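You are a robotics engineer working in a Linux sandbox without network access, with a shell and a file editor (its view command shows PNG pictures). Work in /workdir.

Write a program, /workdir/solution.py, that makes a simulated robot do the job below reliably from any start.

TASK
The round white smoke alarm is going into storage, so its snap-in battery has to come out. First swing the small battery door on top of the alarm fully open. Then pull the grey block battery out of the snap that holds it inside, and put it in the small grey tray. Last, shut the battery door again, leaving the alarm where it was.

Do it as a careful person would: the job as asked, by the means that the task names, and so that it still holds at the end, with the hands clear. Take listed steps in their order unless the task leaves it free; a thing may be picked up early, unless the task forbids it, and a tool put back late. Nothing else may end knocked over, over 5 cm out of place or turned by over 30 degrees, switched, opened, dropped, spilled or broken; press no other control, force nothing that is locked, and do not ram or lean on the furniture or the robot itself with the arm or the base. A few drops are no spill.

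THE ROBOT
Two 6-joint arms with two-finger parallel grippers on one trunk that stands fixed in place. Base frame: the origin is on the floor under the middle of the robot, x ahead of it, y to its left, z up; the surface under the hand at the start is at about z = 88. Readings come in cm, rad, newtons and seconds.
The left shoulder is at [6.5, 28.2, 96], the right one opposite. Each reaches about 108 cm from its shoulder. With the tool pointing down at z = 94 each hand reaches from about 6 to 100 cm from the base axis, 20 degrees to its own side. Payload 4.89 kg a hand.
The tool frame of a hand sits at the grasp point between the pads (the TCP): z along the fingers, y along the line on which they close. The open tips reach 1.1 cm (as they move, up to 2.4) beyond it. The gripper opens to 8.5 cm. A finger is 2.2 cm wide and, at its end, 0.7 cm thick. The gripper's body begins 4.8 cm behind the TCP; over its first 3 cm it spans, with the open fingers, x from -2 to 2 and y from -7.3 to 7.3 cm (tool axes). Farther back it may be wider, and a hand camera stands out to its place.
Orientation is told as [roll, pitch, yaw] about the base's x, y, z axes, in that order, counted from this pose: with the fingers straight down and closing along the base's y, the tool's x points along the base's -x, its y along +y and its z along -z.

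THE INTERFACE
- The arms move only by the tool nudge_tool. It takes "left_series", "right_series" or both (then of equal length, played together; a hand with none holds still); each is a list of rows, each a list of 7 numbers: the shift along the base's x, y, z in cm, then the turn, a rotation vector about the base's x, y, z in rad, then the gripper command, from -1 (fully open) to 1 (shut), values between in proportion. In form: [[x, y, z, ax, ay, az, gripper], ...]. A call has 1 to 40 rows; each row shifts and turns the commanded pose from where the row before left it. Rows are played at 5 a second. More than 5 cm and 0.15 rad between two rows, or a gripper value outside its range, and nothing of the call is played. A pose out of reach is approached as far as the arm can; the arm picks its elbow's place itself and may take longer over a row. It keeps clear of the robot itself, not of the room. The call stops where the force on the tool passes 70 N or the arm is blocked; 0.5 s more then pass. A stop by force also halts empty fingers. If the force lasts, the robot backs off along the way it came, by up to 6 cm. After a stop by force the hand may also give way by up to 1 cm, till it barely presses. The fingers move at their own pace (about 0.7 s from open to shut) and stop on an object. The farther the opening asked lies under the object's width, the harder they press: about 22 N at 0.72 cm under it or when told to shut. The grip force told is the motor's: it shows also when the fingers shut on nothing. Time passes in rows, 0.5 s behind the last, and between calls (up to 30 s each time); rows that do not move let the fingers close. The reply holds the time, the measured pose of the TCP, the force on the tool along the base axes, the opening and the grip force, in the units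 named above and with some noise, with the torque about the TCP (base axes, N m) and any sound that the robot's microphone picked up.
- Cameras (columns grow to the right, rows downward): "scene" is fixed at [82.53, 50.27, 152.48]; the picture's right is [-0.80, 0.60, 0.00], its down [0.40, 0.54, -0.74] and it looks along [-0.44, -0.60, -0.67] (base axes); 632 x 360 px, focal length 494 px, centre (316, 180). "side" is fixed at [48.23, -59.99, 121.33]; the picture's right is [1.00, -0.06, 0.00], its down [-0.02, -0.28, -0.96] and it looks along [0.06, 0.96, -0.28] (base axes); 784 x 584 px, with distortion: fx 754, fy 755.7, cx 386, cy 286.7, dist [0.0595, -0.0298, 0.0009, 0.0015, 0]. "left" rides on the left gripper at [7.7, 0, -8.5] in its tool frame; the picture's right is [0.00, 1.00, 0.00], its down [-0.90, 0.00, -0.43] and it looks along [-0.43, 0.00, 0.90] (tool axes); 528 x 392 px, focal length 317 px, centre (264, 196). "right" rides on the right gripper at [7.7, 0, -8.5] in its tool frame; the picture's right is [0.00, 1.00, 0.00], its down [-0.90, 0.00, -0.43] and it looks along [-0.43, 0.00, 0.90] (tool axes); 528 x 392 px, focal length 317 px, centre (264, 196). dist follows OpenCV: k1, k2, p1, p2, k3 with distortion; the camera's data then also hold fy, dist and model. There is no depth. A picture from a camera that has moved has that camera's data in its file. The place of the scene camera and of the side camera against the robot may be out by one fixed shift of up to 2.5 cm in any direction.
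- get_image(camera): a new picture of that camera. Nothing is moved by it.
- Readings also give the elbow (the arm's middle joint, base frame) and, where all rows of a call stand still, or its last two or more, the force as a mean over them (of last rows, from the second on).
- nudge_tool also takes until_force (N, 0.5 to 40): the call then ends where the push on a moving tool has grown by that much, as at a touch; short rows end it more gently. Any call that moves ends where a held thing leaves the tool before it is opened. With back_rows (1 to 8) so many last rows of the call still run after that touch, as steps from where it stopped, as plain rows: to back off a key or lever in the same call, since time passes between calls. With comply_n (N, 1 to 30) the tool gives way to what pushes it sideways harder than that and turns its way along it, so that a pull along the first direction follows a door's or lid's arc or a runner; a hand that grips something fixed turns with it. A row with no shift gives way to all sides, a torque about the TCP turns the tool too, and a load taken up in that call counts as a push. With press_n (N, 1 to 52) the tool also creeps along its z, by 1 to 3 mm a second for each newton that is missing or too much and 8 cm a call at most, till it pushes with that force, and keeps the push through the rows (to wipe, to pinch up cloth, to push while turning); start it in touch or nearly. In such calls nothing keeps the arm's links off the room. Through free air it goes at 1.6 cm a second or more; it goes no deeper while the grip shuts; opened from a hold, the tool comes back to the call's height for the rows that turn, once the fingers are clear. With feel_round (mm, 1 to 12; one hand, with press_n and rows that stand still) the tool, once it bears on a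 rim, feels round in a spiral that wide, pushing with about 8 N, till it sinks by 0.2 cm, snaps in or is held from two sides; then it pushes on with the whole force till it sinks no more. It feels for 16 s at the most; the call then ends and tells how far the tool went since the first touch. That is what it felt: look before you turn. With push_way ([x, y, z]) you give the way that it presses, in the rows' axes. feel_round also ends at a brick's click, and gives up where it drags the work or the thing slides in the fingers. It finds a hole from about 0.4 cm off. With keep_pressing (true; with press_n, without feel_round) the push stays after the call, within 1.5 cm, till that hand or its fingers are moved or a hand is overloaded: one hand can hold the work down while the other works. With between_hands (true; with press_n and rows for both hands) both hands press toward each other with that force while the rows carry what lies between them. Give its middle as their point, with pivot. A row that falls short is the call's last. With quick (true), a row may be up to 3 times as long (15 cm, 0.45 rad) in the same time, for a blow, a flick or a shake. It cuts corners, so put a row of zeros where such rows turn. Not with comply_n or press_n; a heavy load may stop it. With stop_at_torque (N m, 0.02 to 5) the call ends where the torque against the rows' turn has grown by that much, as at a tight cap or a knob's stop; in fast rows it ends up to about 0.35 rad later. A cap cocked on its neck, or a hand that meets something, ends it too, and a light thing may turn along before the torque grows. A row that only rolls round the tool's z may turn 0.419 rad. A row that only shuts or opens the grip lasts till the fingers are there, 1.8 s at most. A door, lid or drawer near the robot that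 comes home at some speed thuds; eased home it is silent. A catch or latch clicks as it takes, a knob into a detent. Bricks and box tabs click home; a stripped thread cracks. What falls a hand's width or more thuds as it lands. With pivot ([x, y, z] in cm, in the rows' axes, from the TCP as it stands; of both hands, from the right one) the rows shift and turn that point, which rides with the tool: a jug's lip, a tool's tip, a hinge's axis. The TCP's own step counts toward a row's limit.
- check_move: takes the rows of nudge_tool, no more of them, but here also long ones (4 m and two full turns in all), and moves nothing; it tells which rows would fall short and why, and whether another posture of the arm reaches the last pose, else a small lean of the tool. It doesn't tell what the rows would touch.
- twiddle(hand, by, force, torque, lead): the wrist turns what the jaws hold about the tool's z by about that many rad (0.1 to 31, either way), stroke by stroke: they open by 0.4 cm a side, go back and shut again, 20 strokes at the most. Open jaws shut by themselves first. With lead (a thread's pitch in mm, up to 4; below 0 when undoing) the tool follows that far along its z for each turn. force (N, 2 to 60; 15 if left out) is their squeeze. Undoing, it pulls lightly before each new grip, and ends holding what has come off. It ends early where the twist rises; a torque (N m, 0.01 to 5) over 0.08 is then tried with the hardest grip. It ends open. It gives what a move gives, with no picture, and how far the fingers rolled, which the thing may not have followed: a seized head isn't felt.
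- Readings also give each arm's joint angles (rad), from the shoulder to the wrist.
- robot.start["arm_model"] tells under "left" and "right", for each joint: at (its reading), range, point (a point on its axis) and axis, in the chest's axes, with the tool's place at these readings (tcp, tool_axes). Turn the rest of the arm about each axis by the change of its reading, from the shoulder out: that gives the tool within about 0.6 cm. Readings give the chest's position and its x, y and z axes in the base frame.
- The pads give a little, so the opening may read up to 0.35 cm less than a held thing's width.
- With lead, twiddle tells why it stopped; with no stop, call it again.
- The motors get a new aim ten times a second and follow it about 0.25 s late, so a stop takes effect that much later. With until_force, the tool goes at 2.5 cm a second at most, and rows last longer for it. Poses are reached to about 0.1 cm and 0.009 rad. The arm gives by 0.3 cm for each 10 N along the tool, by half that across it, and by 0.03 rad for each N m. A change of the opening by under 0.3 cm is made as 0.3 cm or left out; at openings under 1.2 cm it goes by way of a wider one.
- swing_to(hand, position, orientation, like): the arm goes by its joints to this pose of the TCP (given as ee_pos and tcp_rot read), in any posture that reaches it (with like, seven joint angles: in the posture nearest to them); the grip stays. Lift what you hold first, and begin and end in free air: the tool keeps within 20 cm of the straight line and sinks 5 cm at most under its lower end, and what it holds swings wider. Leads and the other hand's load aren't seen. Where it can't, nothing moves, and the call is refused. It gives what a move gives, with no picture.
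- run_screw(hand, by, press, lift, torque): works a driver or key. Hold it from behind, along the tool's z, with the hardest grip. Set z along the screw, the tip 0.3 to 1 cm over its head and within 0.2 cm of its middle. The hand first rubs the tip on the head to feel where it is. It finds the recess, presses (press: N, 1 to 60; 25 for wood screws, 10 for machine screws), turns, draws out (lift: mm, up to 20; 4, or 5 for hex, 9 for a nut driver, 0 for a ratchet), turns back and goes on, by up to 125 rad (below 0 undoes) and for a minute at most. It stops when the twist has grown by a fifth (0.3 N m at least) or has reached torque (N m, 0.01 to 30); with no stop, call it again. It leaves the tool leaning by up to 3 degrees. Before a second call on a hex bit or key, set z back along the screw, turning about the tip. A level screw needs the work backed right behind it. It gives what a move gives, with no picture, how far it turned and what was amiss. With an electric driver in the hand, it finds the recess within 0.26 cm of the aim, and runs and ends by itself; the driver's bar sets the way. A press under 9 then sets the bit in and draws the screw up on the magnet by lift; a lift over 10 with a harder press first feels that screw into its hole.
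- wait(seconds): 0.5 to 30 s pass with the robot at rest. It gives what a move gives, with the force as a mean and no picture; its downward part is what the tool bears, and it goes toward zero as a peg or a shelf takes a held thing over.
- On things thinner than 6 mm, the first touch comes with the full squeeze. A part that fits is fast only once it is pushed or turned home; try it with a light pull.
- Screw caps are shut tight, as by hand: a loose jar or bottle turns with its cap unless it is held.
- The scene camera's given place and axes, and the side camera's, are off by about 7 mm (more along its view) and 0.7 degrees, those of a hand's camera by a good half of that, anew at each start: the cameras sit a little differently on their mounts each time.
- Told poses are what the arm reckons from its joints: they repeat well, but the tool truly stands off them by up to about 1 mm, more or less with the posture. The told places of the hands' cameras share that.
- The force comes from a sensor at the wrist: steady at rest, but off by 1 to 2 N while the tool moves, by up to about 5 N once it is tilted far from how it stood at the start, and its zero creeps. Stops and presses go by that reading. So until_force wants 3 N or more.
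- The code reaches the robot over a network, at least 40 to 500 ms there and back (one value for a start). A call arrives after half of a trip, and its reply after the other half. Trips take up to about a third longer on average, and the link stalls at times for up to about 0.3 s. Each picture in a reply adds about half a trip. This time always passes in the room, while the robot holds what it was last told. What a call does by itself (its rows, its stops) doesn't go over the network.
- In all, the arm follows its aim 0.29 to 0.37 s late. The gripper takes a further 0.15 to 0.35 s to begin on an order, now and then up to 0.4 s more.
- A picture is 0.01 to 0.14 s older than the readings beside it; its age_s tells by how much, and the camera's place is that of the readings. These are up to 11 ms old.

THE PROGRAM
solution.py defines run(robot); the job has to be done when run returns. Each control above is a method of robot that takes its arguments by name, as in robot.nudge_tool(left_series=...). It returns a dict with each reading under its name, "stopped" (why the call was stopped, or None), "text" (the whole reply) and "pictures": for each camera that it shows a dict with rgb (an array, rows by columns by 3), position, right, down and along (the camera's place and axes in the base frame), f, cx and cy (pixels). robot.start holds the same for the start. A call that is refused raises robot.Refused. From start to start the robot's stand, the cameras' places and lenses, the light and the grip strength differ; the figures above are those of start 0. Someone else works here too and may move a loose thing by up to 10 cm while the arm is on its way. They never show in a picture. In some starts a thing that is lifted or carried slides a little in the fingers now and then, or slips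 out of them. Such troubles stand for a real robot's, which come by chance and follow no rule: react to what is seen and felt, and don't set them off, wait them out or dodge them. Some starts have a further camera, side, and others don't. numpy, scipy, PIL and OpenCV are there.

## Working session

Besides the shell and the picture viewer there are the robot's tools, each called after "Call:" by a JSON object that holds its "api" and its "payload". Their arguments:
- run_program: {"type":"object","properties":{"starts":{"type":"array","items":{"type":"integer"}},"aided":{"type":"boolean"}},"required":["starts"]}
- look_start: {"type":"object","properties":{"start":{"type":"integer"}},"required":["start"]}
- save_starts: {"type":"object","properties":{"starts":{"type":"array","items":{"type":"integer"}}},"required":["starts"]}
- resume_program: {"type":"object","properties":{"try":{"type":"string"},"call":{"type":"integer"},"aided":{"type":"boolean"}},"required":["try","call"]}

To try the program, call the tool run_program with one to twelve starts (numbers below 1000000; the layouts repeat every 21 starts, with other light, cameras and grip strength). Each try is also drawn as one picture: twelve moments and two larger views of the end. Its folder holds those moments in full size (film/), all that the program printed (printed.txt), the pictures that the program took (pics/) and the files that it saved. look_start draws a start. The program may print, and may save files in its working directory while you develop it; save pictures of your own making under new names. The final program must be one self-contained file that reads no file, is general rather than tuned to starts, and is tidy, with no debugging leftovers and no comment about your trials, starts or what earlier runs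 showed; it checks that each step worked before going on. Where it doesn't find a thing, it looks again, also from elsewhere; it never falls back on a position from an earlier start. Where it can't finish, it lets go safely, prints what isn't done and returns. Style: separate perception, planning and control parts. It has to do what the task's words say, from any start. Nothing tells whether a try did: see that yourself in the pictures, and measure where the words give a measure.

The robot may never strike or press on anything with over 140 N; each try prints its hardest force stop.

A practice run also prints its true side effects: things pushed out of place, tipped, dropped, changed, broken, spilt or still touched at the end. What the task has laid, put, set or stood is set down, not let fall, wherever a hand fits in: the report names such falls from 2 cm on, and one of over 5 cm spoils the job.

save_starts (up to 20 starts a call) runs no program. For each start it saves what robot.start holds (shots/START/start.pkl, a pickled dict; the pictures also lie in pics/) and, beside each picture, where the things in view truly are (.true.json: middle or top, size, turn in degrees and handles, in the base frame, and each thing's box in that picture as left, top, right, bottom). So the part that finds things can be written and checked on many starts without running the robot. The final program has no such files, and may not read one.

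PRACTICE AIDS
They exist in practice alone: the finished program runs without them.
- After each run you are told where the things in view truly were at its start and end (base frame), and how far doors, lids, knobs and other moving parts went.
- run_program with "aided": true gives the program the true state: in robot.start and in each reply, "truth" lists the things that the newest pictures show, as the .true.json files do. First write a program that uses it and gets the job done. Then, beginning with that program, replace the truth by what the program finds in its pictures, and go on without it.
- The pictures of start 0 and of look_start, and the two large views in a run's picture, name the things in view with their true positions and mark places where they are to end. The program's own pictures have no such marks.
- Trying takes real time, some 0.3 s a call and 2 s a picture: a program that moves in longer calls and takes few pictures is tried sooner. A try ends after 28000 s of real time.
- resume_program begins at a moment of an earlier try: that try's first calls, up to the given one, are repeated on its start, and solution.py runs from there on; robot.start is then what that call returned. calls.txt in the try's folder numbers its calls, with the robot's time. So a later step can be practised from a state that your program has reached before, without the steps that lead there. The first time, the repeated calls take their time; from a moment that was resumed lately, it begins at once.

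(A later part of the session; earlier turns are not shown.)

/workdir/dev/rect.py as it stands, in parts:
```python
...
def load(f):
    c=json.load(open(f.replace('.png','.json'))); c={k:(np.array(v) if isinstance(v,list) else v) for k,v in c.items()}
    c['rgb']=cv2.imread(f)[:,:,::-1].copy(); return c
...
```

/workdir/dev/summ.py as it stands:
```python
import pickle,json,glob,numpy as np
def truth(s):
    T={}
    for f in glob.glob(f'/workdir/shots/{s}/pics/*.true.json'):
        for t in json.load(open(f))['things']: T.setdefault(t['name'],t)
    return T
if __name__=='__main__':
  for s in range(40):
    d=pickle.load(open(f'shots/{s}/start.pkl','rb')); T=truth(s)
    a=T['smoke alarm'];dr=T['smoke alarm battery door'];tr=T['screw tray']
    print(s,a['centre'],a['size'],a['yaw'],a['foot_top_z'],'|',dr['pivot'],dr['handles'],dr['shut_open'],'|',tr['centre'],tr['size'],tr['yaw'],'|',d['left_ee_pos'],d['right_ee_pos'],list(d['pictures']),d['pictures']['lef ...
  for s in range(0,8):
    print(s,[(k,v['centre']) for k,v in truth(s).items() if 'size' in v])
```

```bash
cd /workdir && cat dev/p4_ctrl.py; cat dev/logwrap.py dev/d1.py dev/plan1.py
```

```text
# ======================================================================================
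# Control
# ======================================================================================

class Setback(Exception):
    """A step did not go as planned."""


class Hand:
    """One arm with its gripper and its camera."""

    def __init__(self, robot, side):
        self.robot, self.side = robot, side
        self.reply = robot.start
        self.gap_asked = FULL_GAP
        self.mount_error = np.zeros(3)
        self.bench_z = None

    def reading(self, name):
        return self.reply[f"{self.side}_{name}"]

    @property
    def pose(self):
        roll, pitch, yaw = self.reading("tcp_rot")
        return Pose(np.array(self.reading("ee_pos"), float), tool_axes(pitch, yaw, roll))

    @property
    def gap(self):
        return float(self.reading("finger_gap"))

    def holds(self, width):
        return abs(self.gap - width) < 0.5 and self.reading("finger_force") > 5

    def look(self):
        data = self.robot.get_image(camera=self.side)["pictures"][self.side]
        return Picture(data, self.mount_error, self.gap)

    def play(self, poses, step=3.0, **options):
        """Go through the poses on straight lines and come to rest; gives why it was stopped."""
        command = 1 - 2 * self.gap_asked / FULL_GAP
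        rows = []
        for start, end in zip([self.pose, *poses], poses):
            shift = end.position - start.position
            twist = Rotation.from_matrix(end.axes @ start.axes.T).as_rotvec()
            count = math.ceil(max(np.linalg.norm(shift) / step, np.linalg.norm(twist) / 0.14, 1))
            rows += [[*(shift / count).tolist(), *(twist / count).tolist(), command]] * count
        rows += [[0.0] * 6 + [command]] * 2
        for first in range(0, len(rows), 40):
            series = {f"{self.side}_series": rows[first:first + 40]}
            self.reply = self.robot.nudge_tool(**series, **options)
            if self.reply["stopped"]:
                return self.reply["stopped"]
        return None

    def move(self, *poses, gap=None, step=3.0, exact=True, **options):
        """Move without a stop; if exact, the last pose has to be reached."""
        if gap is not None:
            self.gap_asked = min(gap, FULL_GAP)
        stopped = self.play(poses, step, **options)
        if stopped:
            raise Setback(f"the {self.side} hand was stopped: {stopped}")
        if exact and poses and np.linalg.norm(self.pose.position - poses[-1].position) > 0.6:
            raise Setback(f"the {self.side} hand fell short of its aim")

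    def ease_to(self, pose):
        """Move slowly, and end at once if anything is in the way."""
        self.move(pose, step=0.5, until_force=7)

    def touch_down(self, depth, force):
        """Sink by up to depth; tells whether something was touched."""
        return bool(self.play([self.pose.shifted(-depth * UP)], step=0.1, until_force=force))

    def set_gap(self, gap):
        self.move(gap=gap)

    def grip(self, width, gap):
        """Shut the fingers to gap, the last part slowly, on a thing of this width."""
        self.set_gap(width + 0.3)
        self.set_gap(gap)
        if not self.holds(width):
            raise Setback(f"the {self.side} fingers closed to {self.gap:.1f} cm, not {width:.1f}")

    def withdraw(self):
        """Let go, back out along the fingers and rise clear of everything that is worked on."""
        if self.gap > 0.5 and self.reading("finger_force") > 5:
            self.gap_asked = min(self.gap + GRIP_MARGIN, FULL_GAP)
            self.play([])
        safe_z = WORK_MIDDLE[2] + 14
        if self.pose.position[2] < safe_z:
            out = self.pose.drawn_back(4)
            self.play([out, out.shifted(max(safe_z - out.position[2], 0) * UP)], step=1.5)

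    def park(self):
        self.withdraw()
        self.move(PARKED[self.side], gap=FULL_GAP, exact=False)


# ======================================================================================
# The job
# ======================================================================================

class Job:
    """The steps of the task, each with its check, and what is known of where things are."""

    def __init__(self, robot):
        self.robot = robot
        self.left, self.right = Hand(robot, "left"), Hand(robot, "right")
        self.alarm = self.tray = None
        self.grasp = None       # how the battery is held, once it is free of the snap
        self.lost_at = None     # where the battery last was in the fingers

    # ---- finding things

    def overviews(self, hand):
        """Pictures of the whole working area: the fixed camera's, then the hand's from on high."""
        hand.park()
        yield Picture(self.robot.get_image(camera="scene")["pictures"]["scene"])
        for view in bench_views():
            hand.move(view, exact=False)
            yield hand.look()

    def search(self, hand, spot, likely, sure):
        """Search the working area, and check each likely find from straight above."""
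        for picture in self.overviews(hand):
            score, place = spot(picture, WORK_MIDDLE, WORK_REACH)
            if score > likely:
                hand.move(view_of(place.origin, 42, 0.3, 0.0), exact=False)
                score, place = spot(hand.look(), place.origin, 13)
                if score > sure:
                    return place
        return None

    def search_alarm(self, hand):
        self.alarm = self.search(hand, spot_alarm, 0.35, 0.46)
        if self.alarm is None:
            raise Setback("the alarm was not found")

    def sight_alarm(self, hand, distance, pitch, yaw):
        """Look at the alarm from close by, following it if it has been moved.
        Gives the picture and the alarm's place as that picture has it."""
        for attempt in range(4):
            aimed_at = self.alarm
            hand.move(view_of(aimed_at.world(TOP_Z * UP), distance, pitch, aimed_at.yaw + yaw),
                      gap=FULL_GAP, exact=False)
            picture = hand.look()
            likeness, rough = spot_alarm(picture, aimed_at.origin, 11)
            place = fit_alarm(picture, rough) if likeness > 0.45 else None
            if place is None:
                if attempt > 0:
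                    self.search_alarm(hand)
                distance += 1.5
                continue
            self.alarm = settle_on_bench(picture, place, hand.bench_z or aimed_at.origin[2])
            if self.alarm.agrees_with(aimed_at, 2.5, 0.3):
                return picture, place
        raise Setback("the alarm could not be made out from close by")

    def survey(self, hand):
        """See the alarm from four sides, which gives its place, the height of the bench and the
        error of this hand's camera mount."""
        if hand.bench_z is not None:
            return
        if self.alarm is None:
            self.search_alarm(hand)
        side = 1 if hand is self.left else -1
        views = ((0.1, 0.0), (-0.2, 0.7 * side), (-0.2, -1.0 * side), (-0.5, 0.0))
        for _ in range(3):
            sightings = [self.sight_alarm(hand, 21, pitch, yaw) for pitch, yaw in views]
            place, mount_error, disagreement = combine_views(*zip(*sightings))
            if disagreement < 0.25:
                self.alarm, hand.mount_error, hand.bench_z = place, mount_error, place.origin[2]
                return
        raise Setback("the views of the alarm do not agree")

    def look_before_reaching(self, hand):
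        self.sight_alarm(hand, 20, -0.45, 0.0)

    def look_at_door(self):
        from_side = self.sight_alarm(self.left, 23, -0.4, -1.3)
        from_front = self.sight_alarm(self.left, 23, -0.2, 0.0)
        return measure_door(from_side, from_front)

    def look_at_tray(self):
        """Measure the tray from above, with the right hand empty."""
        for attempt in range(3):
            if self.tray is None or attempt > 0:
                self.tray = self.search(self.right, spot_tray, 0.6, 0.8) or self.tray
            if self.tray is None:
                break
            near = np.array([*self.tray.origin[:2], self.right.bench_z])
            self.right.move(view_of(near, 30, 0.3, 0.0), gap=FULL_GAP, exact=False)
            picture = self.right.look()
            support, tray = spot_tray(picture, near, 13)
            if support > 0.8:
                self.tray = tray
                return picture
        raise Setback("the tray was not found")

    def find_battery(self):
        """The battery that has left the fingers, as seen from straight above; None if unseen."""
        support, battery = spot_battery(self.look_at_tray(), self.alarm, self.tray,
                                        self.tray.origin, 7)
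        if support > 0.72 and battery.ground == "tray":
            return battery
        self.sight_alarm(self.right, 24, 0.1, 0.0)
        near = np.array([*self.lost_at[:2], self.right.bench_z])
        for distance, yaw, reach in ((28, 0.0, 11), (28, 1.2, 11), (28, -1.0, 11), (42, 0.0, 20)):
            self.right.move(view_of(near, distance, 0.3, yaw), exact=False)
            support, battery = spot_battery(self.right.look(), self.alarm, self.tray, near, reach)
            if support > 0.6:
                middle = battery.place.origin
                self.right.move(view_of(middle, 22, 0.3, yaw), exact=False)
                support, battery = spot_battery(self.right.look(), self.alarm, self.tray, middle, 3)
                if support > 0.68:
                    return battery
        return None

    # ---- the door

    def swing_door(self, start, end):
        """Take the door by its sides and turn it about its hinge from one angle to another."""
        hand = self.left
        self.look_before_reaching(hand)
        strokes = door_strokes(self.alarm, start, end)
        hand.move(strokes[0][0].drawn_back(6), gap=DOOR_WIDTH + 1.7)
        hand.ease_to(strokes[0][0])
        for stroke in strokes:
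            hand.move(stroke[0], step=1.0)
            hand.grip(DOOR_WIDTH, DOOR_WIDTH - 0.45)
            hand.move(*stroke[1:])
            hand.set_gap(DOOR_WIDTH + 1.7)
        hand.withdraw()

    def open_door(self):
        self.survey(self.left)
        angle = self.look_at_door()
        for _ in range(2):
            if angle < DOOR_OPEN - DOOR_TOLERANCE:
                self.swing_door(angle, DOOR_OPEN + DOOR_TOLERANCE)
                angle = self.look_at_door()
        if angle < DOOR_OPEN - 2 * DOOR_TOLERANCE:
            raise Setback(f"the door stands at {math.degrees(angle):.0f} degrees")
        self.left.park()

    def shut_door(self):
        hand = self.left
        angle = self.look_at_door()
        if angle > 2 * DOOR_TOLERANCE:
            self.swing_door(angle, DOOR_TOLERANCE)
        self.look_before_reaching(hand)
        press = door_press(self.alarm)
        hand.move(press.shifted(4 * UP), gap=0.0)
        hand.ease_to(press.shifted(1.0 * UP))
        touched = hand.touch_down(1.6, force=5)
        standing_proud = hand.pose.position[2] - press.position[2]
        hand.withdraw()
        if not touched or standing_proud > 0.45 or self.look_at_door() > 2 * DOOR_TOLERANCE:
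            raise Setback("the door is not shut")
        hand.park()

    # ---- the battery

    def take(self, grasp):
        self.right.move(grasp.pick.drawn_back(5), gap=grasp.width + GRIP_MARGIN)
        self.right.ease_to(grasp.pick)
        self.lost_at = grasp.foot
        self.right.grip(grasp.width, 0.0)

    def pull_from_snap(self):
        """Pull the battery up out of its snap while the left hand holds the alarm down."""
        left, right = self.left, self.right
        self.look_before_reaching(right)
        grasp = seat_grasp(self.alarm)
        self.take(grasp)
        touch, way = hold_down(self.alarm)
        left.move(way[0], gap=0.0)
        left.move(*way[1:], step=1.5)
        if not left.touch_down(1.4, force=6) or left.pose.position[2] > touch.position[2] + 0.5:
            raise Setback("the left hand did not come to rest on the alarm")
        left.move(left.pose.shifted(-0.25 * UP), step=0.1)
        unloaded = right.reading("ft_force")[2]
        right.move(grasp.pick.shifted(0.8 * UP), step=0.1)
        if not right.holds(grasp.width) or right.reading("ft_force")[2] < min(unloaded, 0) - 4:
            raise Setback("the battery did not come out of its snap")
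        self.grasp = grasp
        left.move(*way[:0:-1], way[0], step=1.5)
        left.park()
        clear_of_door = self.alarm.world([-0.6, 0.0, CARRY_HEIGHT - grasp.tip_height])
        self.carry(grasp.pick.shifted(1.2 * UP), grasp.pose(clear_of_door, grasp.yaw), step=0.7)

    def pick_up(self, battery):
        grasp = loose_grasp(battery, self.alarm, self.tray)
        self.right.move(grasp.pick.drawn_back(9))
        self.take(grasp)
        self.grasp = grasp
        lift = max(self.right.bench_z + CARRY_HEIGHT - grasp.foot[2] - min(grasp.tip_height, 0.8), 1)
        self.carry(grasp.pick.drawn_back(lift / math.cos(grasp.pitch)), step=1.0)

    def carry(self, *poses, step=2.0, **options):
        self.right.move(*poses, step=step, **options)
        if not self.right.holds(self.grasp.width):
            raise Setback("the battery has slipped out of the fingers")

    def lower_and_release(self, floor):
        """Set the held battery down on a point by touch."""
        hand, yaw = self.right, placing_yaw(self.tray)
        down = self.grasp.pose(floor, yaw)
        self.carry(down.shifted((CARRY_HEIGHT - 1.1) * UP))
        self.carry(down.shifted(1.6 * UP), step=0.5, until_force=6)
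        if not hand.touch_down(2.6, force=4.5):
            raise Setback("the battery met no floor")
        self.lost_at = floor
        hand.set_gap(self.grasp.width + 1.2)
        self.grasp = None
        hand.move(hand.pose.shifted(7 * UP), step=1.5)

    def set_down_in_tray(self):
        """Look once more where the tray is, then set the battery down in its middle."""
        for view in tray_views_while_carrying(self.tray, self.grasp.width):
            self.carry(view, exact=False)
            support, tray = spot_tray(self.right.look(), self.tray.origin, 13)
            if support > 0.8:
                self.tray = tray
                self.lower_and_release(tray.world(TRAY_WALL * UP))
                return
        raise Setback("the tray is no longer in sight")

    def move_battery(self):
        self.survey(self.right)
        if self.lost_at is None:
            self.look_at_tray()
            self.pull_from_snap()
        elif self.grasp is None:
            battery = self.find_battery()
            if battery is None or is_seated(battery, self.alarm):
                self.pull_from_snap()
            elif battery.ground != "tray":
                self.pick_up(battery)
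        if self.grasp is not None:
            self.set_down_in_tray()
            battery = self.find_battery()
        if battery is None or battery.ground != "tray":
            raise Setback("the battery is not in the tray")
        self.right.park()

    # ---- getting out of trouble

    def regroup(self):
        """Bring the hands to where a step can start afresh; a freed battery stays in the hand."""
        self.left.park()
        if self.grasp is not None:
            self.right.play([])
            if self.right.holds(self.grasp.width):
                lift = self.right.bench_z + CARRY_HEIGHT + 2.5 - self.right.pose.position[2]
                self.right.play([self.right.pose.drawn_back(max(lift, 0.0))], step=1.0)
                return
            self.grasp, self.lost_at = None, self.right.pose.position
        self.right.park()

    def give_up(self):
        """Set down whatever is held and take both hands away."""
        try:
            if self.grasp is not None:
                self.lower_and_release(self.tray.origin)
        except Setback:
            self.right.touch_down(self.right.pose.position[2] - self.right.bench_z, force=4.5)
        for hand in (self.left, self.right):
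            hand.withdraw()

    def persist(self, step, tries):
        """Do a step, starting it afresh after each setback; tells whether it got done."""
        for _ in range(tries):
            try:
                self.regroup()
                step()
                return True
            except (Setback, self.robot.Refused) as setback:
                print(f"Setback: {setback}.")
        return False


def run(robot):
    job = Job(robot)
    steps = (("open the battery door", job.open_door, 4),
             ("put the battery in the tray", job.move_battery, 7),
             ("shut the battery door", job.shut_door, 4))
    for index, (_, step, tries) in enumerate(steps):
        if not job.persist(step, tries):
            job.give_up()
            print("Not done: " + "; ".join(name for name, _, _ in steps[index:]) + ".")
            return
    print("Done: the battery is in the tray and the door is shut.")


# ---- development wrapper
import pickle as _pk
_run = run
class _Log:
    def __init__(s, r):
        s.r = r; s.start = r.start; s.Refused = r.Refused; s.f = open('log.txt', 'w'); s.n = 0; s.truth = {}; s.pics = []; s.hook = None; s.last = r.start
    def note(s, *a): print(*a, file=s.f, flush=True)
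    def _t(s, rep):
        t = rep.get('truth') or []
        for x in (t.get('things', []) if isinstance(t, dict) else t): s.truth[x['name']] = x
    def nudge_tool(s, **k):
        if s.hook: k = s.hook(s, k) or k
        rep = s.r.nudge_tool(**k); s._t(rep); s.n += 1; s.last = rep
        h = 'left' if 'left_series' in k else 'right'
        T = s.truth; g = lambda n, key: T.get(n, {}).get(key)
        s.note(s.n, f"t={rep['time']} {h} p={rep[h+'_ee_pos']} r={rep[h+'_tcp_rot']} F={rep[h+'_ft_force']} gap={rep[h+'_finger_gap']} gf={rep[h+'_finger_force']}",
               (f"door={g('smoke alarm battery door','now')} A={g('smoke alarm','centre')} {g('smoke alarm','yaw')} {g('smoke alarm','tilt')} B={g('old nine volt battery','centre')} {g('old nine volt battery','yaw')} {g('old nine volt battery','tilt')}" if T else ''),
               [x for x in rep['text'].split('\n') if 'heard' in x] or '', rep['stopped'] or '')
        return rep
    def get_image(s, camera):
        rep = s.r.get_image(camera=camera); s._t(rep); s.n += 1
        s.note(s.n, 'PIC', camera)
        s.pics.append(dict(n=s.n, cam=camera, pic=rep['pictures'][camera], truth=dict(s.truth), gap=s.last.get(camera + '_finger_gap')))
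        return rep
def _trace(log):
    def fmt(x):
        if isinstance(x, Place): return f"P({np.round(x.origin,2)},{math.degrees(x.yaw):.1f})"
        if isinstance(x, Battery): return f"B({fmt(x.place)},{x.size},{x.ground})"
        if isinstance(x, tuple): return ' '.join(fmt(y) for y in x)
        if isinstance(x, (float, np.ndarray)): return str(np.round(x, 2))
        return str(x)
    for name in ('spot_alarm', 'fit_alarm', 'combine_views', 'measure_door', 'spot_tray', 'spot_battery', 'loose_grasp'):
        def w(*a, _f=globals()[name], _n=name):
            r = _f(*a); log.note('   ', _n, fmt(math.degrees(r)) if _n == 'measure_door' else fmt(r)); return r
        globals()[name] = w
def _setup(log): pass
def run(robot):
    log = _Log(robot); _trace(log); _setup(log)
    try: _run(log)
    finally: _pk.dump(log.pics, open('pics.pkl', 'wb'))
# forced releases: the battery is let go at chosen points of the carry, as a slip would
_CASES = {}
def _setup(log):
    key = int(abs(log.start['left_ee_pos'][0] * 100)) 
    log.note('key', key)
    case = _PLAN.get(key, _PLAN.get(None))
    state = {'n': 0}
    orig = Job.set_down_in_tray
    def dropping(job):
        if state['n'] < len(case):
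            frame, off, yaw, pitch = case[state['n']]; state['n'] += 1
            base = job.alarm if frame == 'A' else job.tray
            job.right.move(tips_at(base.world(off), tool_axes(pitch, yaw), job.grasp.width), step=2)
            job.right.set_gap(job.grasp.width + 2.5)
            job.right.move(job.right.pose.drawn_back(1.0))
            job.right.set_gap(0.0)
            log.note('DROPPED', frame, off)
            raise Setback('forced drop')
        orig(job)
    Job.set_down_in_tray = dropping
_PLAN = {4987: [('A',[-4,-10,5.9],0.8,0.1),('T',[0,6.3,5.9],1.57,0.45),('T',[3,1.5,5.9],1.2,0.0)],
         5149: [('A',[-0.6,0,5.9],0,-0.45),('A',[-2.5,-5.7,5.9],0.5,-0.1),('T',[0,4.4,5.9],1.57,-0.2)],
         4803: [('A',[2.1,0,4.6],0,-0.45),('A',[-1.5,-3,5.9],0.3,-0.3)]}
```

```bash
cd /workdir && ls runs | tail -20 && cat runs/013_start15/printed.txt && grep -n "DROPPED" runs/013_start15/log.txt && awk 'NR>=85' runs/013_start15/log.txt | cut -c1-290 | grep -v "spot_alarm\|fit_alarm" | head -90
```

```text
008_start3
009_start10
009_start11
009_start4
009_start5
009_start6
009_start7
009_start8
009_start9
010_start12
011_start12
012_start41
012_start42
012_start43
012_start44
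012_start45
012_start46
013_start13
013_start14
013_start15
Setback: forced drop.
Setback: the right fingers closed to 0.0 cm, not 2.6.
Setback: the right hand was stopped: stopped in row 7 (right hand): the force on the tool changed by as much as was asked; the commanded pose now lies on the row's line, as far along as the tool got.
Setback: the right fingers closed to 0.0 cm, not 2.6.
Setback: the right fingers closed to 0.0 cm, not 2.6.
Setback: the right fingers closed to 0.0 cm, not 2.6.
Setback: the right fingers closed to 0.0 cm, not 2.6.
Not done: put the battery in the tray; shut the battery door.
118:DROPPED A [2.1, 0, 4.6]
    combine_views P([73.37  7.01 88.11],-0.0) [ 0.03 -0.5  -0.44] 0.03
54 t=111.4 right p=[65.7, 7.61, 103.18] r=[0.0, -0.498, 0.002] F=[0.7, -0.5, -1.0] gap=8.51 gf=0.0 door=119.4 A=[73.3, 7.0, 90.5] 0.0 0 B=[75.7, 7.0, 92.1] 0.0 0  
55 t=115.2 right p=[47.95, -21.96, 119.99] r=[0.003, -0.003, 0.003] F=[0.1, 0.3, 0.3] gap=8.51 gf=0.0 door=119.4 A=[73.3, 7.0, 90.5] 0.0 0 B=[75.7, 7.0, 92.1] 0.0 0  
56 PIC scene
    spot_tray 0.97 P([67.4 -9.6 88. ],-0.4)
57 t=118.5 right p=[66.27, -9.57, 119.15] r=[-0.003, 0.297, -0.002] F=[-0.2, 0.3, 0.8] gap=8.51 gf=0.1 door=119.4 A=[73.3, 7.0, 90.5] 0.0 0 B=[75.7, 7.0, 92.1] 0.0 0  
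58 PIC right
    spot_tray 0.98 P([ 67.09 -10.97  88.  ],-0.1)
59 t=120.8 right p=[67.63, -10.99, 107.36] r=[-0.003, 0.302, -0.002] F=[-0.7, 0.4, 0.9] gap=8.51 gf=0.0 door=119.4 A=[73.3, 7.0, 90.5] 0.0 0 B=[75.7, 7.0, 92.1] 0.0 0  
60 PIC right
    spot_tray 0.98 P([ 66.91 -10.97  88.11],0.4)
61 t=123.8 right p=[68.34, 7.0, 99.6] r=[0.005, -0.45, -0.003] F=[0.6, -0.2, -0.3] gap=8.51 gf=0.0 door=119.4 A=[73.3, 7.0, 90.5] 0.0 0 B=[75.7, 7.0, 92.1] 0.0 0  
62 PIC right
63 t=126.5 right p=[72.35, 6.98, 98.46] r=[-0.005, -0.452, -0.002] F=[0.1, -0.5, -0.8] gap=6.24 gf=0.1 door=119.4 A=[73.3, 7.0, 90.5] 0.0 0 B=[75.7, 7.0, 92.1] 0.0 0  
64 t=129.7 right p=[74.61, 7.01, 94.1] r=[0.002, -0.445, -0.005] F=[0.8, -0.1, 0.2] gap=6.24 gf=0.0 door=119.4 A=[73.3, 7.0, 90.5] 0.0 0 B=[75.7, 7.0, 92.1] 0.0 0  
65 t=131.5 right p=[74.6, 7.02, 94.1] r=[0.002, -0.445, -0.005] F=[0.9, 0.0, 0.2] gap=4.93 gf=0.2 door=119.4 A=[73.3, 7.0, 90.5] 0.0 0 B=[75.7, 7.0, 92.1] 0.0 0  
66 t=133.7 right p=[74.6, 7.02, 94.12] r=[0.002, -0.445, -0.003] F=[0.7, 0.0, 0.1] gap=4.61 gf=43.7 door=119.4 A=[73.4, 7.1, 90.5] 0.0 0 B=[75.8, 7.1, 92.1] 0.0 0  
67 t=137.1 left p=[72.18, 22.95, 101.3] r=[-0.96, -0.003, 0.002] F=[-2.1, -1.4, -1.9] gap=0.0 gf=34.0 door=119.4 A=[73.4, 7.1, 90.5] 0.0 0 B=[75.8, 7.1, 92.1] 0.0 0  
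68 t=140.1 left p=[72.18, 12.86, 94.1] r=[-0.963, -0.003, -0.002] F=[-2.4, 1.8, -0.8] gap=0.0 gf=33.4 door=119.4 A=[73.4, 7.0, 90.5] 0.0 0 B=[75.8, 7.0, 92.1] 0.0 0  
69 t=144.2 left p=[72.13, 12.84, 93.03] r=[-0.96, -0.002, -0.002] F=[-1.1, -2.5, 0.5] gap=0.0 gf=34.1 door=119.5 A=[73.3, 7.1, 90.5] 0.0 0 B=[75.7, 7.1, 92.1] 0.0 0  stopped in row 17 (left hand): the force on the tool changed by as much as was asked; the commanded pose now lies on the row
70 t=146.0 left p=[72.12, 12.84, 93.02] r=[-0.961, -0.002, -0.002] F=[-2.2, -2.3, 4.5] gap=0.0 gf=33.6 door=119.5 A=[73.3, 7.1, 90.5] 0.0 0 B=[75.7, 7.1, 92.1] 0.0 0  
71 t=148.8 right p=[74.48, 7.0, 94.78] r=[0.002, -0.447, -0.002] F=[0.7, 0.0, -1.2] gap=4.61 gf=43.2 door=119.5 A=[73.3, 7.1, 90.5] 0.0 0 B=[75.6, 7.0, 92.8] 0.0 0 ['heard: pop'] 
72 t=152.0 left p=[72.16, 22.82, 100.93] r=[-0.958, -0.002, -0.002] F=[-1.9, -2.1, -1.6] gap=0.0 gf=33.9 door=119.5 A=[73.3, 7.1, 90.5] 0.0 0 B=[75.6, 7.1, 92.8] 0.0 0  
73 t=154.0 left p=[72.16, 26.12, 103.31] r=[-0.96, -0.002, -0.002] F=[-1.5, -2.4, -1.6] gap=0.0 gf=34.3 door=119.5 A=[73.3, 7.1, 90.5] 0.0 0 B=[75.6, 7.1, 92.8] 0.0 0  
74 t=157.4 left p=[50.0, 32.01, 120.0] r=[0.004, 0.0, 0.005] F=[-0.4, 0.5, -0.5] gap=8.48 gf=0.1 door=119.5 A=[73.3, 7.1, 90.5] 0.0 0 B=[75.6, 7.1, 92.8] 0.0 0  
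75 t=159.8 right p=[71.82, 6.98, 95.99] r=[-0.005, -0.452, 0.002] F=[0.9, 0.1, -0.7] gap=4.61 gf=43.5 door=120.0 A=[73.3, 7.1, 90.5] 0.0 0 B=[73.0, 7.0, 94.0] 0.0 0  
76 t=161.4 right p=[74.5, 6.97, 94.75] r=[0.007, -0.45, -0.003] F=[0.4, 0.0, -0.7] gap=4.61 gf=43.7 door=120.0 A=[73.3, 7.1, 90.5] 0.0 0 B=[75.7, 7.0, 92.7] 0.0 0  
77 t=163.0 right p=[74.5, 6.97, 94.76] r=[0.007, -0.452, -0.003] F=[0.3, 0.0, -0.4] gap=7.07 gf=0.0 door=120.0 A=[73.3, 7.1, 90.5] 0.0 0 B=[75.7, 7.1, 92.2] 0.0 0  
78 t=164.4 right p=[74.04, 7.0, 95.61] r=[0.007, -0.452, -0.003] F=[0.9, -0.3, -0.3] gap=7.07 gf=0.1 door=120.0 A=[73.3, 7.1, 90.5] 0.0 0 B=[75.7, 7.1, 92.2] 0.0 0  
79 t=166.4 right p=[74.04, 7.0, 95.61] r=[0.007, -0.452, -0.003] F=[1.0, -0.2, -0.2] gap=0.0 gf=31.5 door=120.0 A=[73.3, 7.1, 90.5] 0.0 0 B=[75.7, 7.1, 92.2] 0.0 0  
DROPPED A [2.1, 0, 4.6]
80 t=167.8 left p=[50.0, 32.02, 120.01] r=[-0.003, 0.007, -0.004] F=[-0.7, 0.1, 0.2] gap=8.48 gf=0.0 door=120.0 A=[73.3, 7.1, 90.5] 0.0 0 B=[75.7, 7.1, 92.2] 0.0 0  
81 t=169.0 right p=[74.05, 7.0, 95.61] r=[0.007, -0.452, -0.003] F=[0.9, -0.3, -0.2] gap=0.0 gf=31.5 door=120.0 A=[73.3, 7.1, 90.5] 0.0 0 B=[75.7, 7.1, 92.2] 0.0 0  
82 t=171.2 right p=[72.32, 6.99, 102.05] r=[0.007, -0.452, -0.003] F=[0.2, -0.2, -0.6] gap=0.0 gf=31.3 door=120.0 A=[73.3, 7.1, 90.5] 0.0 0 B=[75.7, 7.1, 92.2] 0.0 0  
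83 t=175.2 right p=[47.96, -22.0, 119.9] r=[-0.003, -0.004, 0.005] F=[-0.1, 0.0, 0.2] gap=8.48 gf=0.1 door=120.0 A=[73.3, 7.1, 90.5] 0.0 0 B=[75.7, 7.1, 92.2] 0.0 0  
84 t=178.2 right p=[67.39, -10.94, 107.38] r=[-0.004, 0.304, 0.0] F=[-0.8, 0.7, 1.5] gap=8.48 gf=0.0 door=120.0 A=[73.3, 7.1, 90.5] 0.0 0 B=[75.7, 7.1, 92.2] 0.0 0  
85 PIC right
    spot_tray 0.98 P([ 66.97 -10.97  88.11],0.5)
    spot_battery 0.58 B(P([71.7  -7.7  88.41],88.5),(2.6, 4.6, 1.7),tray)
86 t=181.9 right p=[72.07, 7.0, 104.71] r=[0.003, 0.101, 0.0] F=[-0.1, 0.0, 0.5] gap=8.48 gf=0.1 door=120.0 A=[73.3, 7.1, 90.5] 0.0 0 B=[75.7, 7.1, 92.2] 0.0 0  
87 PIC right
88 t=184.1 right p=[72.55, 6.89, 104.81] r=[0.005, 0.134, 0.0] F=[-0.3, 0.4, 0.7] gap=8.48 gf=0.1 door=120.0 A=[73.3, 7.1, 90.5] 0.0 0 B=[75.7, 7.1, 92.2] 0.0 0  
89 PIC right
    spot_battery 0.67 B(P([74.96  6.54 91.31],4.0),(1.7, 2.6, 4.6),alarm)
90 t=186.9 right p=[72.59, 6.92, 104.72] r=[0.003, 0.134, 0.0] F=[-0.4, 0.4, 0.8] gap=8.48 gf=0.2 door=120.0 A=[73.3, 7.1, 90.5] 0.0 0 B=[75.7, 7.1, 92.2] 0.0 0  
91 PIC right
    spot_battery 0.71 B(P([74.97  6.5  91.31],11.0),(1.7, 2.6, 4.6),alarm)
    loose_grasp Grasp(foot=array([74.97064747,  6.49616533, 91.31178239]), tip_height=2.5999999999999996, pitch=-0.45, yaw=np.float64(0.19208595081949031), width=2.6)
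92 t=189.8 right p=[70.19, 5.56, 104.08] r=[0.004, -0.444, 0.183] F=[0.6, 0.3, -0.1] gap=8.48 gf=0.1 door=120.0 A=[73.3, 7.1, 90.5] 0.0 0 B=[75.7, 7.1, 92.2] 0.0 0  
93 t=192.0 right p=[71.84, 5.82, 100.44] r=[0.0, -0.454, 0.192] F=[0.5, -0.3, 0.1] gap=4.24 gf=0.0 door=120.0 A=[73.3, 7.1, 90.5] 0.0 0 B=[75.7, 7.1, 92.2] 0.0 0  
94 t=195.2 right p=[74.04, 6.42, 95.99] r=[0.0, -0.454, 0.192] F=[0.0, -0.4, 0.7] gap=4.24 gf=0.3 door=112.9 A=[73.6, 7.0, 90.5] 2.0 0 B=[76.0, 7.1, 92.2] 2.0 0  
95 t=197.0 right p=[74.04, 6.43, 95.98] r=[-0.005, -0.447, 0.196] F=[0.6, -0.5, 0.0] gap=2.96 gf=0.0 door=113.0 A=[73.6, 7.0, 90.5] 2.0 0 B=[76.0, 7.1, 92.2] 2.0 0  
96 t=198.8 right p=[74.04, 6.43, 95.98] r=[-0.005, -0.447, 0.196] F=[0.6, -0.4, 0.1] gap=0.0 gf=35.5 door=113.0 A=[73.6, 7.0, 90.5] 2.0 0 B=[76.0, 7.1, 92.2] 2.0 0  
97 t=200.3 left p=[49.98, 31.99, 120.02] r=[-0.004, -0.005, -0.003] F=[-0.7, 0.2, 0.3] gap=8.48 gf=0.1 door=113.0 A=[73.6, 7.0, 90.5] 2.0 0 B=[76.0, 7.1, 92.2] 2.0 0  
98 t=202.5 right p=[72.31, 6.05, 101.97] r=[-0.005, -0.447, 0.196] F=[1.1, -0.2, -0.9] gap=0.0 gf=35.1 door=113.0 A=[73.6, 7.0, 90.5] 2.0 0 B=[76.0, 7.1, 92.2] 2.0 0  
99 t=206.5 right p=[47.94, -21.93, 120.01] r=[0.003, 0.002, 0.0] F=[0.0, -0.3, 0.4] gap=8.51 gf=0.0 door=113.0 A=[73.6, 7.0, 90.5] 2.0 0 B=[76.0, 7.1, 92.2] 2.0 0  
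100 t=209.5 right p=[67.46, -10.98, 107.38] r=[0.005, 0.299, 0.002] F=[-0.2, -0.5, 0.8] gap=8.51 gf=0.0 door=113.0 A=[73.6, 7.0, 90.5] 2.0 0 B=[76.0, 7.1, 92.2] 2.0 0  
101 PIC right
    spot_tray 0.98 P([ 66.98 -11.01  88.11],0.6)
    spot_battery 0.57 B(P([71.65 -7.77 88.41],85.4),(2.6, 4.6, 1.7),tray)
102 t=213.2 right p=[72.03, 7.07, 104.69] r=[-0.002, 0.105, 0.007] F=[-0.4, -0.4, 0.2] gap=8.51 gf=0.0 door=113.0 A=[73.6, 7.0, 90.5] 2.0 0 B=[76.0, 7.1, 92.2] 2.0 0  
103 PIC right
104 t=215.2 right p=[72.68, 6.93, 104.75] r=[0.0, 0.129, 0.007] F=[-0.1, 0.0, 0.6] gap=8.51 gf=0.1 door=113.0 A=[73.6, 7.0, 90.5] 2.0 0 B=[76.0, 7.1, 92.2] 2.0 0  
105 PIC right
    spot_battery 0.67 B(P([79.04  6.06 91.31],-0.5),(2.6, 4.6, 1.7),alarm)
106 t=218.1 right p=[72.75, 6.79, 104.72] r=[0.0, 0.129, 0.007] F=[-0.6, -0.1, 0.6] gap=8.51 gf=0.1 door=113.0 A=[73.6, 7.0, 90.5] 2.0 0 B=[76.0, 7.1, 92.2] 2.0 0  
107 PIC right
    spot_battery 0.68 B(P([77.53  5.43 91.31],17.9),(1.7, 2.6, 4.6),alarm)
    loose_grasp Grasp(foot=array([77.52907947,  5.42816533, 91.31178239]), tip_height=2.5999999999999996, pitch=0.25, yaw=np.float64(-1.2586333191677994), width=1.7)
108 t=222.0 right p=[78.38, 2.84, 104.85] r=[-0.004, 0.254, -1.26] F=[-0.8, 0.4, 0.6] gap=8.51 gf=0.0 door=113.0 A=[73.6, 7.0, 90.5] 2.0 0 B=[76.0, 7.1, 92.2] 2.0 0  
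109 t=223.6 right p=[78.06, 3.66, 101.04] r=[0.005, 0.253, -1.257] F=[-0.2, 0.4, 1.4] gap=3.28 gf=0.1 door=113.0 A=[73.6, 7.0, 90.5] 2.0 0 B=[76.0, 7.1, 92.2] 2.0 0  
110 t=225.8 right p=[77.92, 4.22, 99.1] r=[0.009, 0.253, -1.258] F=[0.6, 0.7, 2.9] gap=3.33 gf=0.1 door=120.0 A=[73.1, 7.1, 90.5] 2.0 0 B=[75.5, 7.2, 92.2] 2.0 0  stopped in row 7 (right hand): the force on the tool changed by as much as was asked; the commanded pose now lies on the row's 
111 t=227.2 left p=[50.0, 31.99, 120.02] r=[0.004, 0.0, 0.005] F=[-0.7, -0.1, 0.4] gap=8.48 gf=0.1 door=120.0 A=[73.1, 7.1, 90.5] 2.0 0 B=[75.5, 7.2, 92.2] 2.0 0  
112 t=229.2 right p=[78.17, 3.22, 102.95] r=[0.007, 0.251, -1.258] F=[-0.6, 0.4, 0.3] gap=3.28 gf=0.1 door=119.9 A=[73.1, 7.1, 90.5] 2.0 0 B=[75.5, 7.2, 92.2] 2.0 0  
113 t=233.4 right p=[48.04, -22.01, 119.99] r=[-0.007, 0.002, 0.002] F=[-0.3, -0.1, 1.1] gap=8.48 gf=0.1 door=119.9 A=[73.1, 7.1, 90.5] 2.0 0 B=[75.5, 7.2, 92.2] 2.0 0  
114 t=236.4 right p=[67.47, -11.0, 107.4] r=[0.002, 0.295, -0.002] F=[-1.0, -0.5, 0.9] gap=8.48 gf=0.0 door=119.9 A=[73.1, 7.1, 90.5] 2.0 0 B=[75.5, 7.2, 92.2] 2.0 0  
115 PIC right
    spot_tray 0.98 P([ 66.98 -11.01  88.11],0.0)
    spot_battery 0.57 B(P([ 61.34 -13.75  88.41],-2.9),(1.7, 2.6, 4.6),tray)
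116 t=240.1 right p=[72.37, 6.91, 104.66] r=[-0.002, 0.105, 0.04] F=[-0.5, -0.3, 0.6] gap=8.48 gf=0.0 door=119.9 A=[73.1, 7.1, 90.5] 2.0 0 B=[75.5, 7.2, 92.2] 2.0 0  
117 PIC right
118 t=242.2 right p=[72.88, 6.8, 104.75] r=[0.0, 0.127, 0.032] F=[-0.2, -0.1, 0.9] gap=8.48 gf=0.1 door=119.9 A=[73.1, 7.1, 90.5] 2.0 0 B=[75.5, 7.2, 92.2] 2.0 0  
119 PIC right
    spot_battery 0.68 B(P([74.73  6.55 91.31],6.9),(1.7, 2.6, 4.6),alarm)
120 t=245.0 right p=[72.85, 6.74, 104.65] r=[0.0, 0.129, 0.031] F=[0.2, -0.1, 1.2] gap=8.48 gf=0.0 door=119.9 A=[73.1, 7.1, 90.5] 2.0 0 B=[75.5, 7.2, 92.2] 2.0 0  
121 PIC right
    spot_battery 0.7 B(P([74.8   6.6  91.31],6.4),(1.7, 2.6, 4.6),alarm)
    loose_grasp Grasp(foot=array([74.80032107,  6.59753067, 91.31178239]), tip_height=2.5999999999999996, pitch=-0.25, yaw=np.float64(0.11186224081742147), width=2.6)
122 t=247.4 right p=[72.06, 6.29, 104.85] r=[0.005, -0.248, 0.113] F=[0.3, -0.1, 0.3] gap=8.48 gf=0.0 door=119.9 A=[73.1, 7.1, 90.5] 2.0 0 B=[75.5, 7.2, 92.2] 2.0 0  
123 t=249.1 right p=[72.99, 6.38, 100.96] r=[-0.004, -0.251, 0.115] F=[0.6, -0.5, 0.3] gap=4.24 gf=0.0 door=119.9 A=[73.1, 7.1, 90.5] 2.0 0 B=[75.5, 7.2, 92.2] 2.0 0  
```

```bash
cd /workdir/dev && cat t1.py grid.py; python - <<'E'
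import pickle, cv2, numpy as np
P=pickle.load(open('/workdir/runs/013_start15/pics.pkl','rb'))
sel=[p for p in P if p['n'] in (62,87,89,91)]
ims=[cv2.resize(np.ascontiguousarray(p['pic']['rgb'][...,::-1]),None,fx=1.5,fy=1.5) for p in sel]
cv2.imwrite('g.png',np.vstack([np.hstack(ims[:2]),np.hstack(ims[2:])]))
E
```

```text
import pickle,glob,sys,time,json,numpy as np
src=open('/workdir/dev/p1_head.py').read()+open('/workdir/dev/p2_perc.py').read()
open('/workdir/dev/perc.py','w').write(src)
sys.path.insert(0,'/workdir/dev')
from perc import *
from summ import truth
def tp(t): return Place(np.array([*t['centre'][:2],88.0]),np.radians(t['yaw']))
if __name__=='__main__':
  for f in sorted(glob.glob('runs/00[89]*/data.pkl')):
    D=pickle.load(open(f,'rb')); out=f.split('/')[1]
    for cam in('left','right'):
        ps=[];pl=[];sc=[]
        for d in D:
            if d['tag']=='cal' and d['cam']==cam:
                T=tp(d['truth']['smoke alarm']); p=Picture(d['pic'],finger_gap=8.5)
                t0=time.time(); s,g=spot_alarm(p,T.origin+[2,-3,0],10); t1=time.time(); g2=fit_alarm(p,g)
                if g2 is None: print('FAIL',f,cam,s,g); continue
                ps.append(p);pl.append(g2);sc.append(round(s,2))
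        P,m,r=combine_views(ps,pl)
        print(out,cam,sc,'err',np.round(P.origin-T.origin,2),round(np.degrees(P.yaw),1),'mount',np.round(m,2),'res',round(r,2))
  print(t1-t0)
import sys,glob,cv2,numpy as np
def grid(fs,out,cols=3,scale=1.0):
    ims=[cv2.imread(f) for f in fs]
    h,w=int(392*scale),int(528*scale)
    res=[]
    for f,i in zip(fs,ims):
        k=min(w/i.shape[1],h/i.shape[0]); i=cv2.resize(i,None,fx=k,fy=k,interpolation=cv2.INTER_CUBIC if k>1 else cv2.INTER_AREA)
        c=np.zeros((h,w,3),np.uint8); c[:min(h,i.shape[0]),:min(w,i.shape[1])]=i[:h,:w]
        cv2.putText(c,'/'.join(f.split('/')[-3::2]),(3,14),0,0.45,(0,255,255),1); res.append(c)
    while len(res)%cols: res.append(np.zeros((h,w,3),np.uint8))
    cv2.imwrite(out,np.vstack([np.hstack(res[i:i+cols]) for i in range(0,len(res),cols)]))
if __name__=='__main__':
    grid(sys.argv[3:],'/workdir/dev/g.png',int(sys.argv[1]),float(sys.argv[2]))
```

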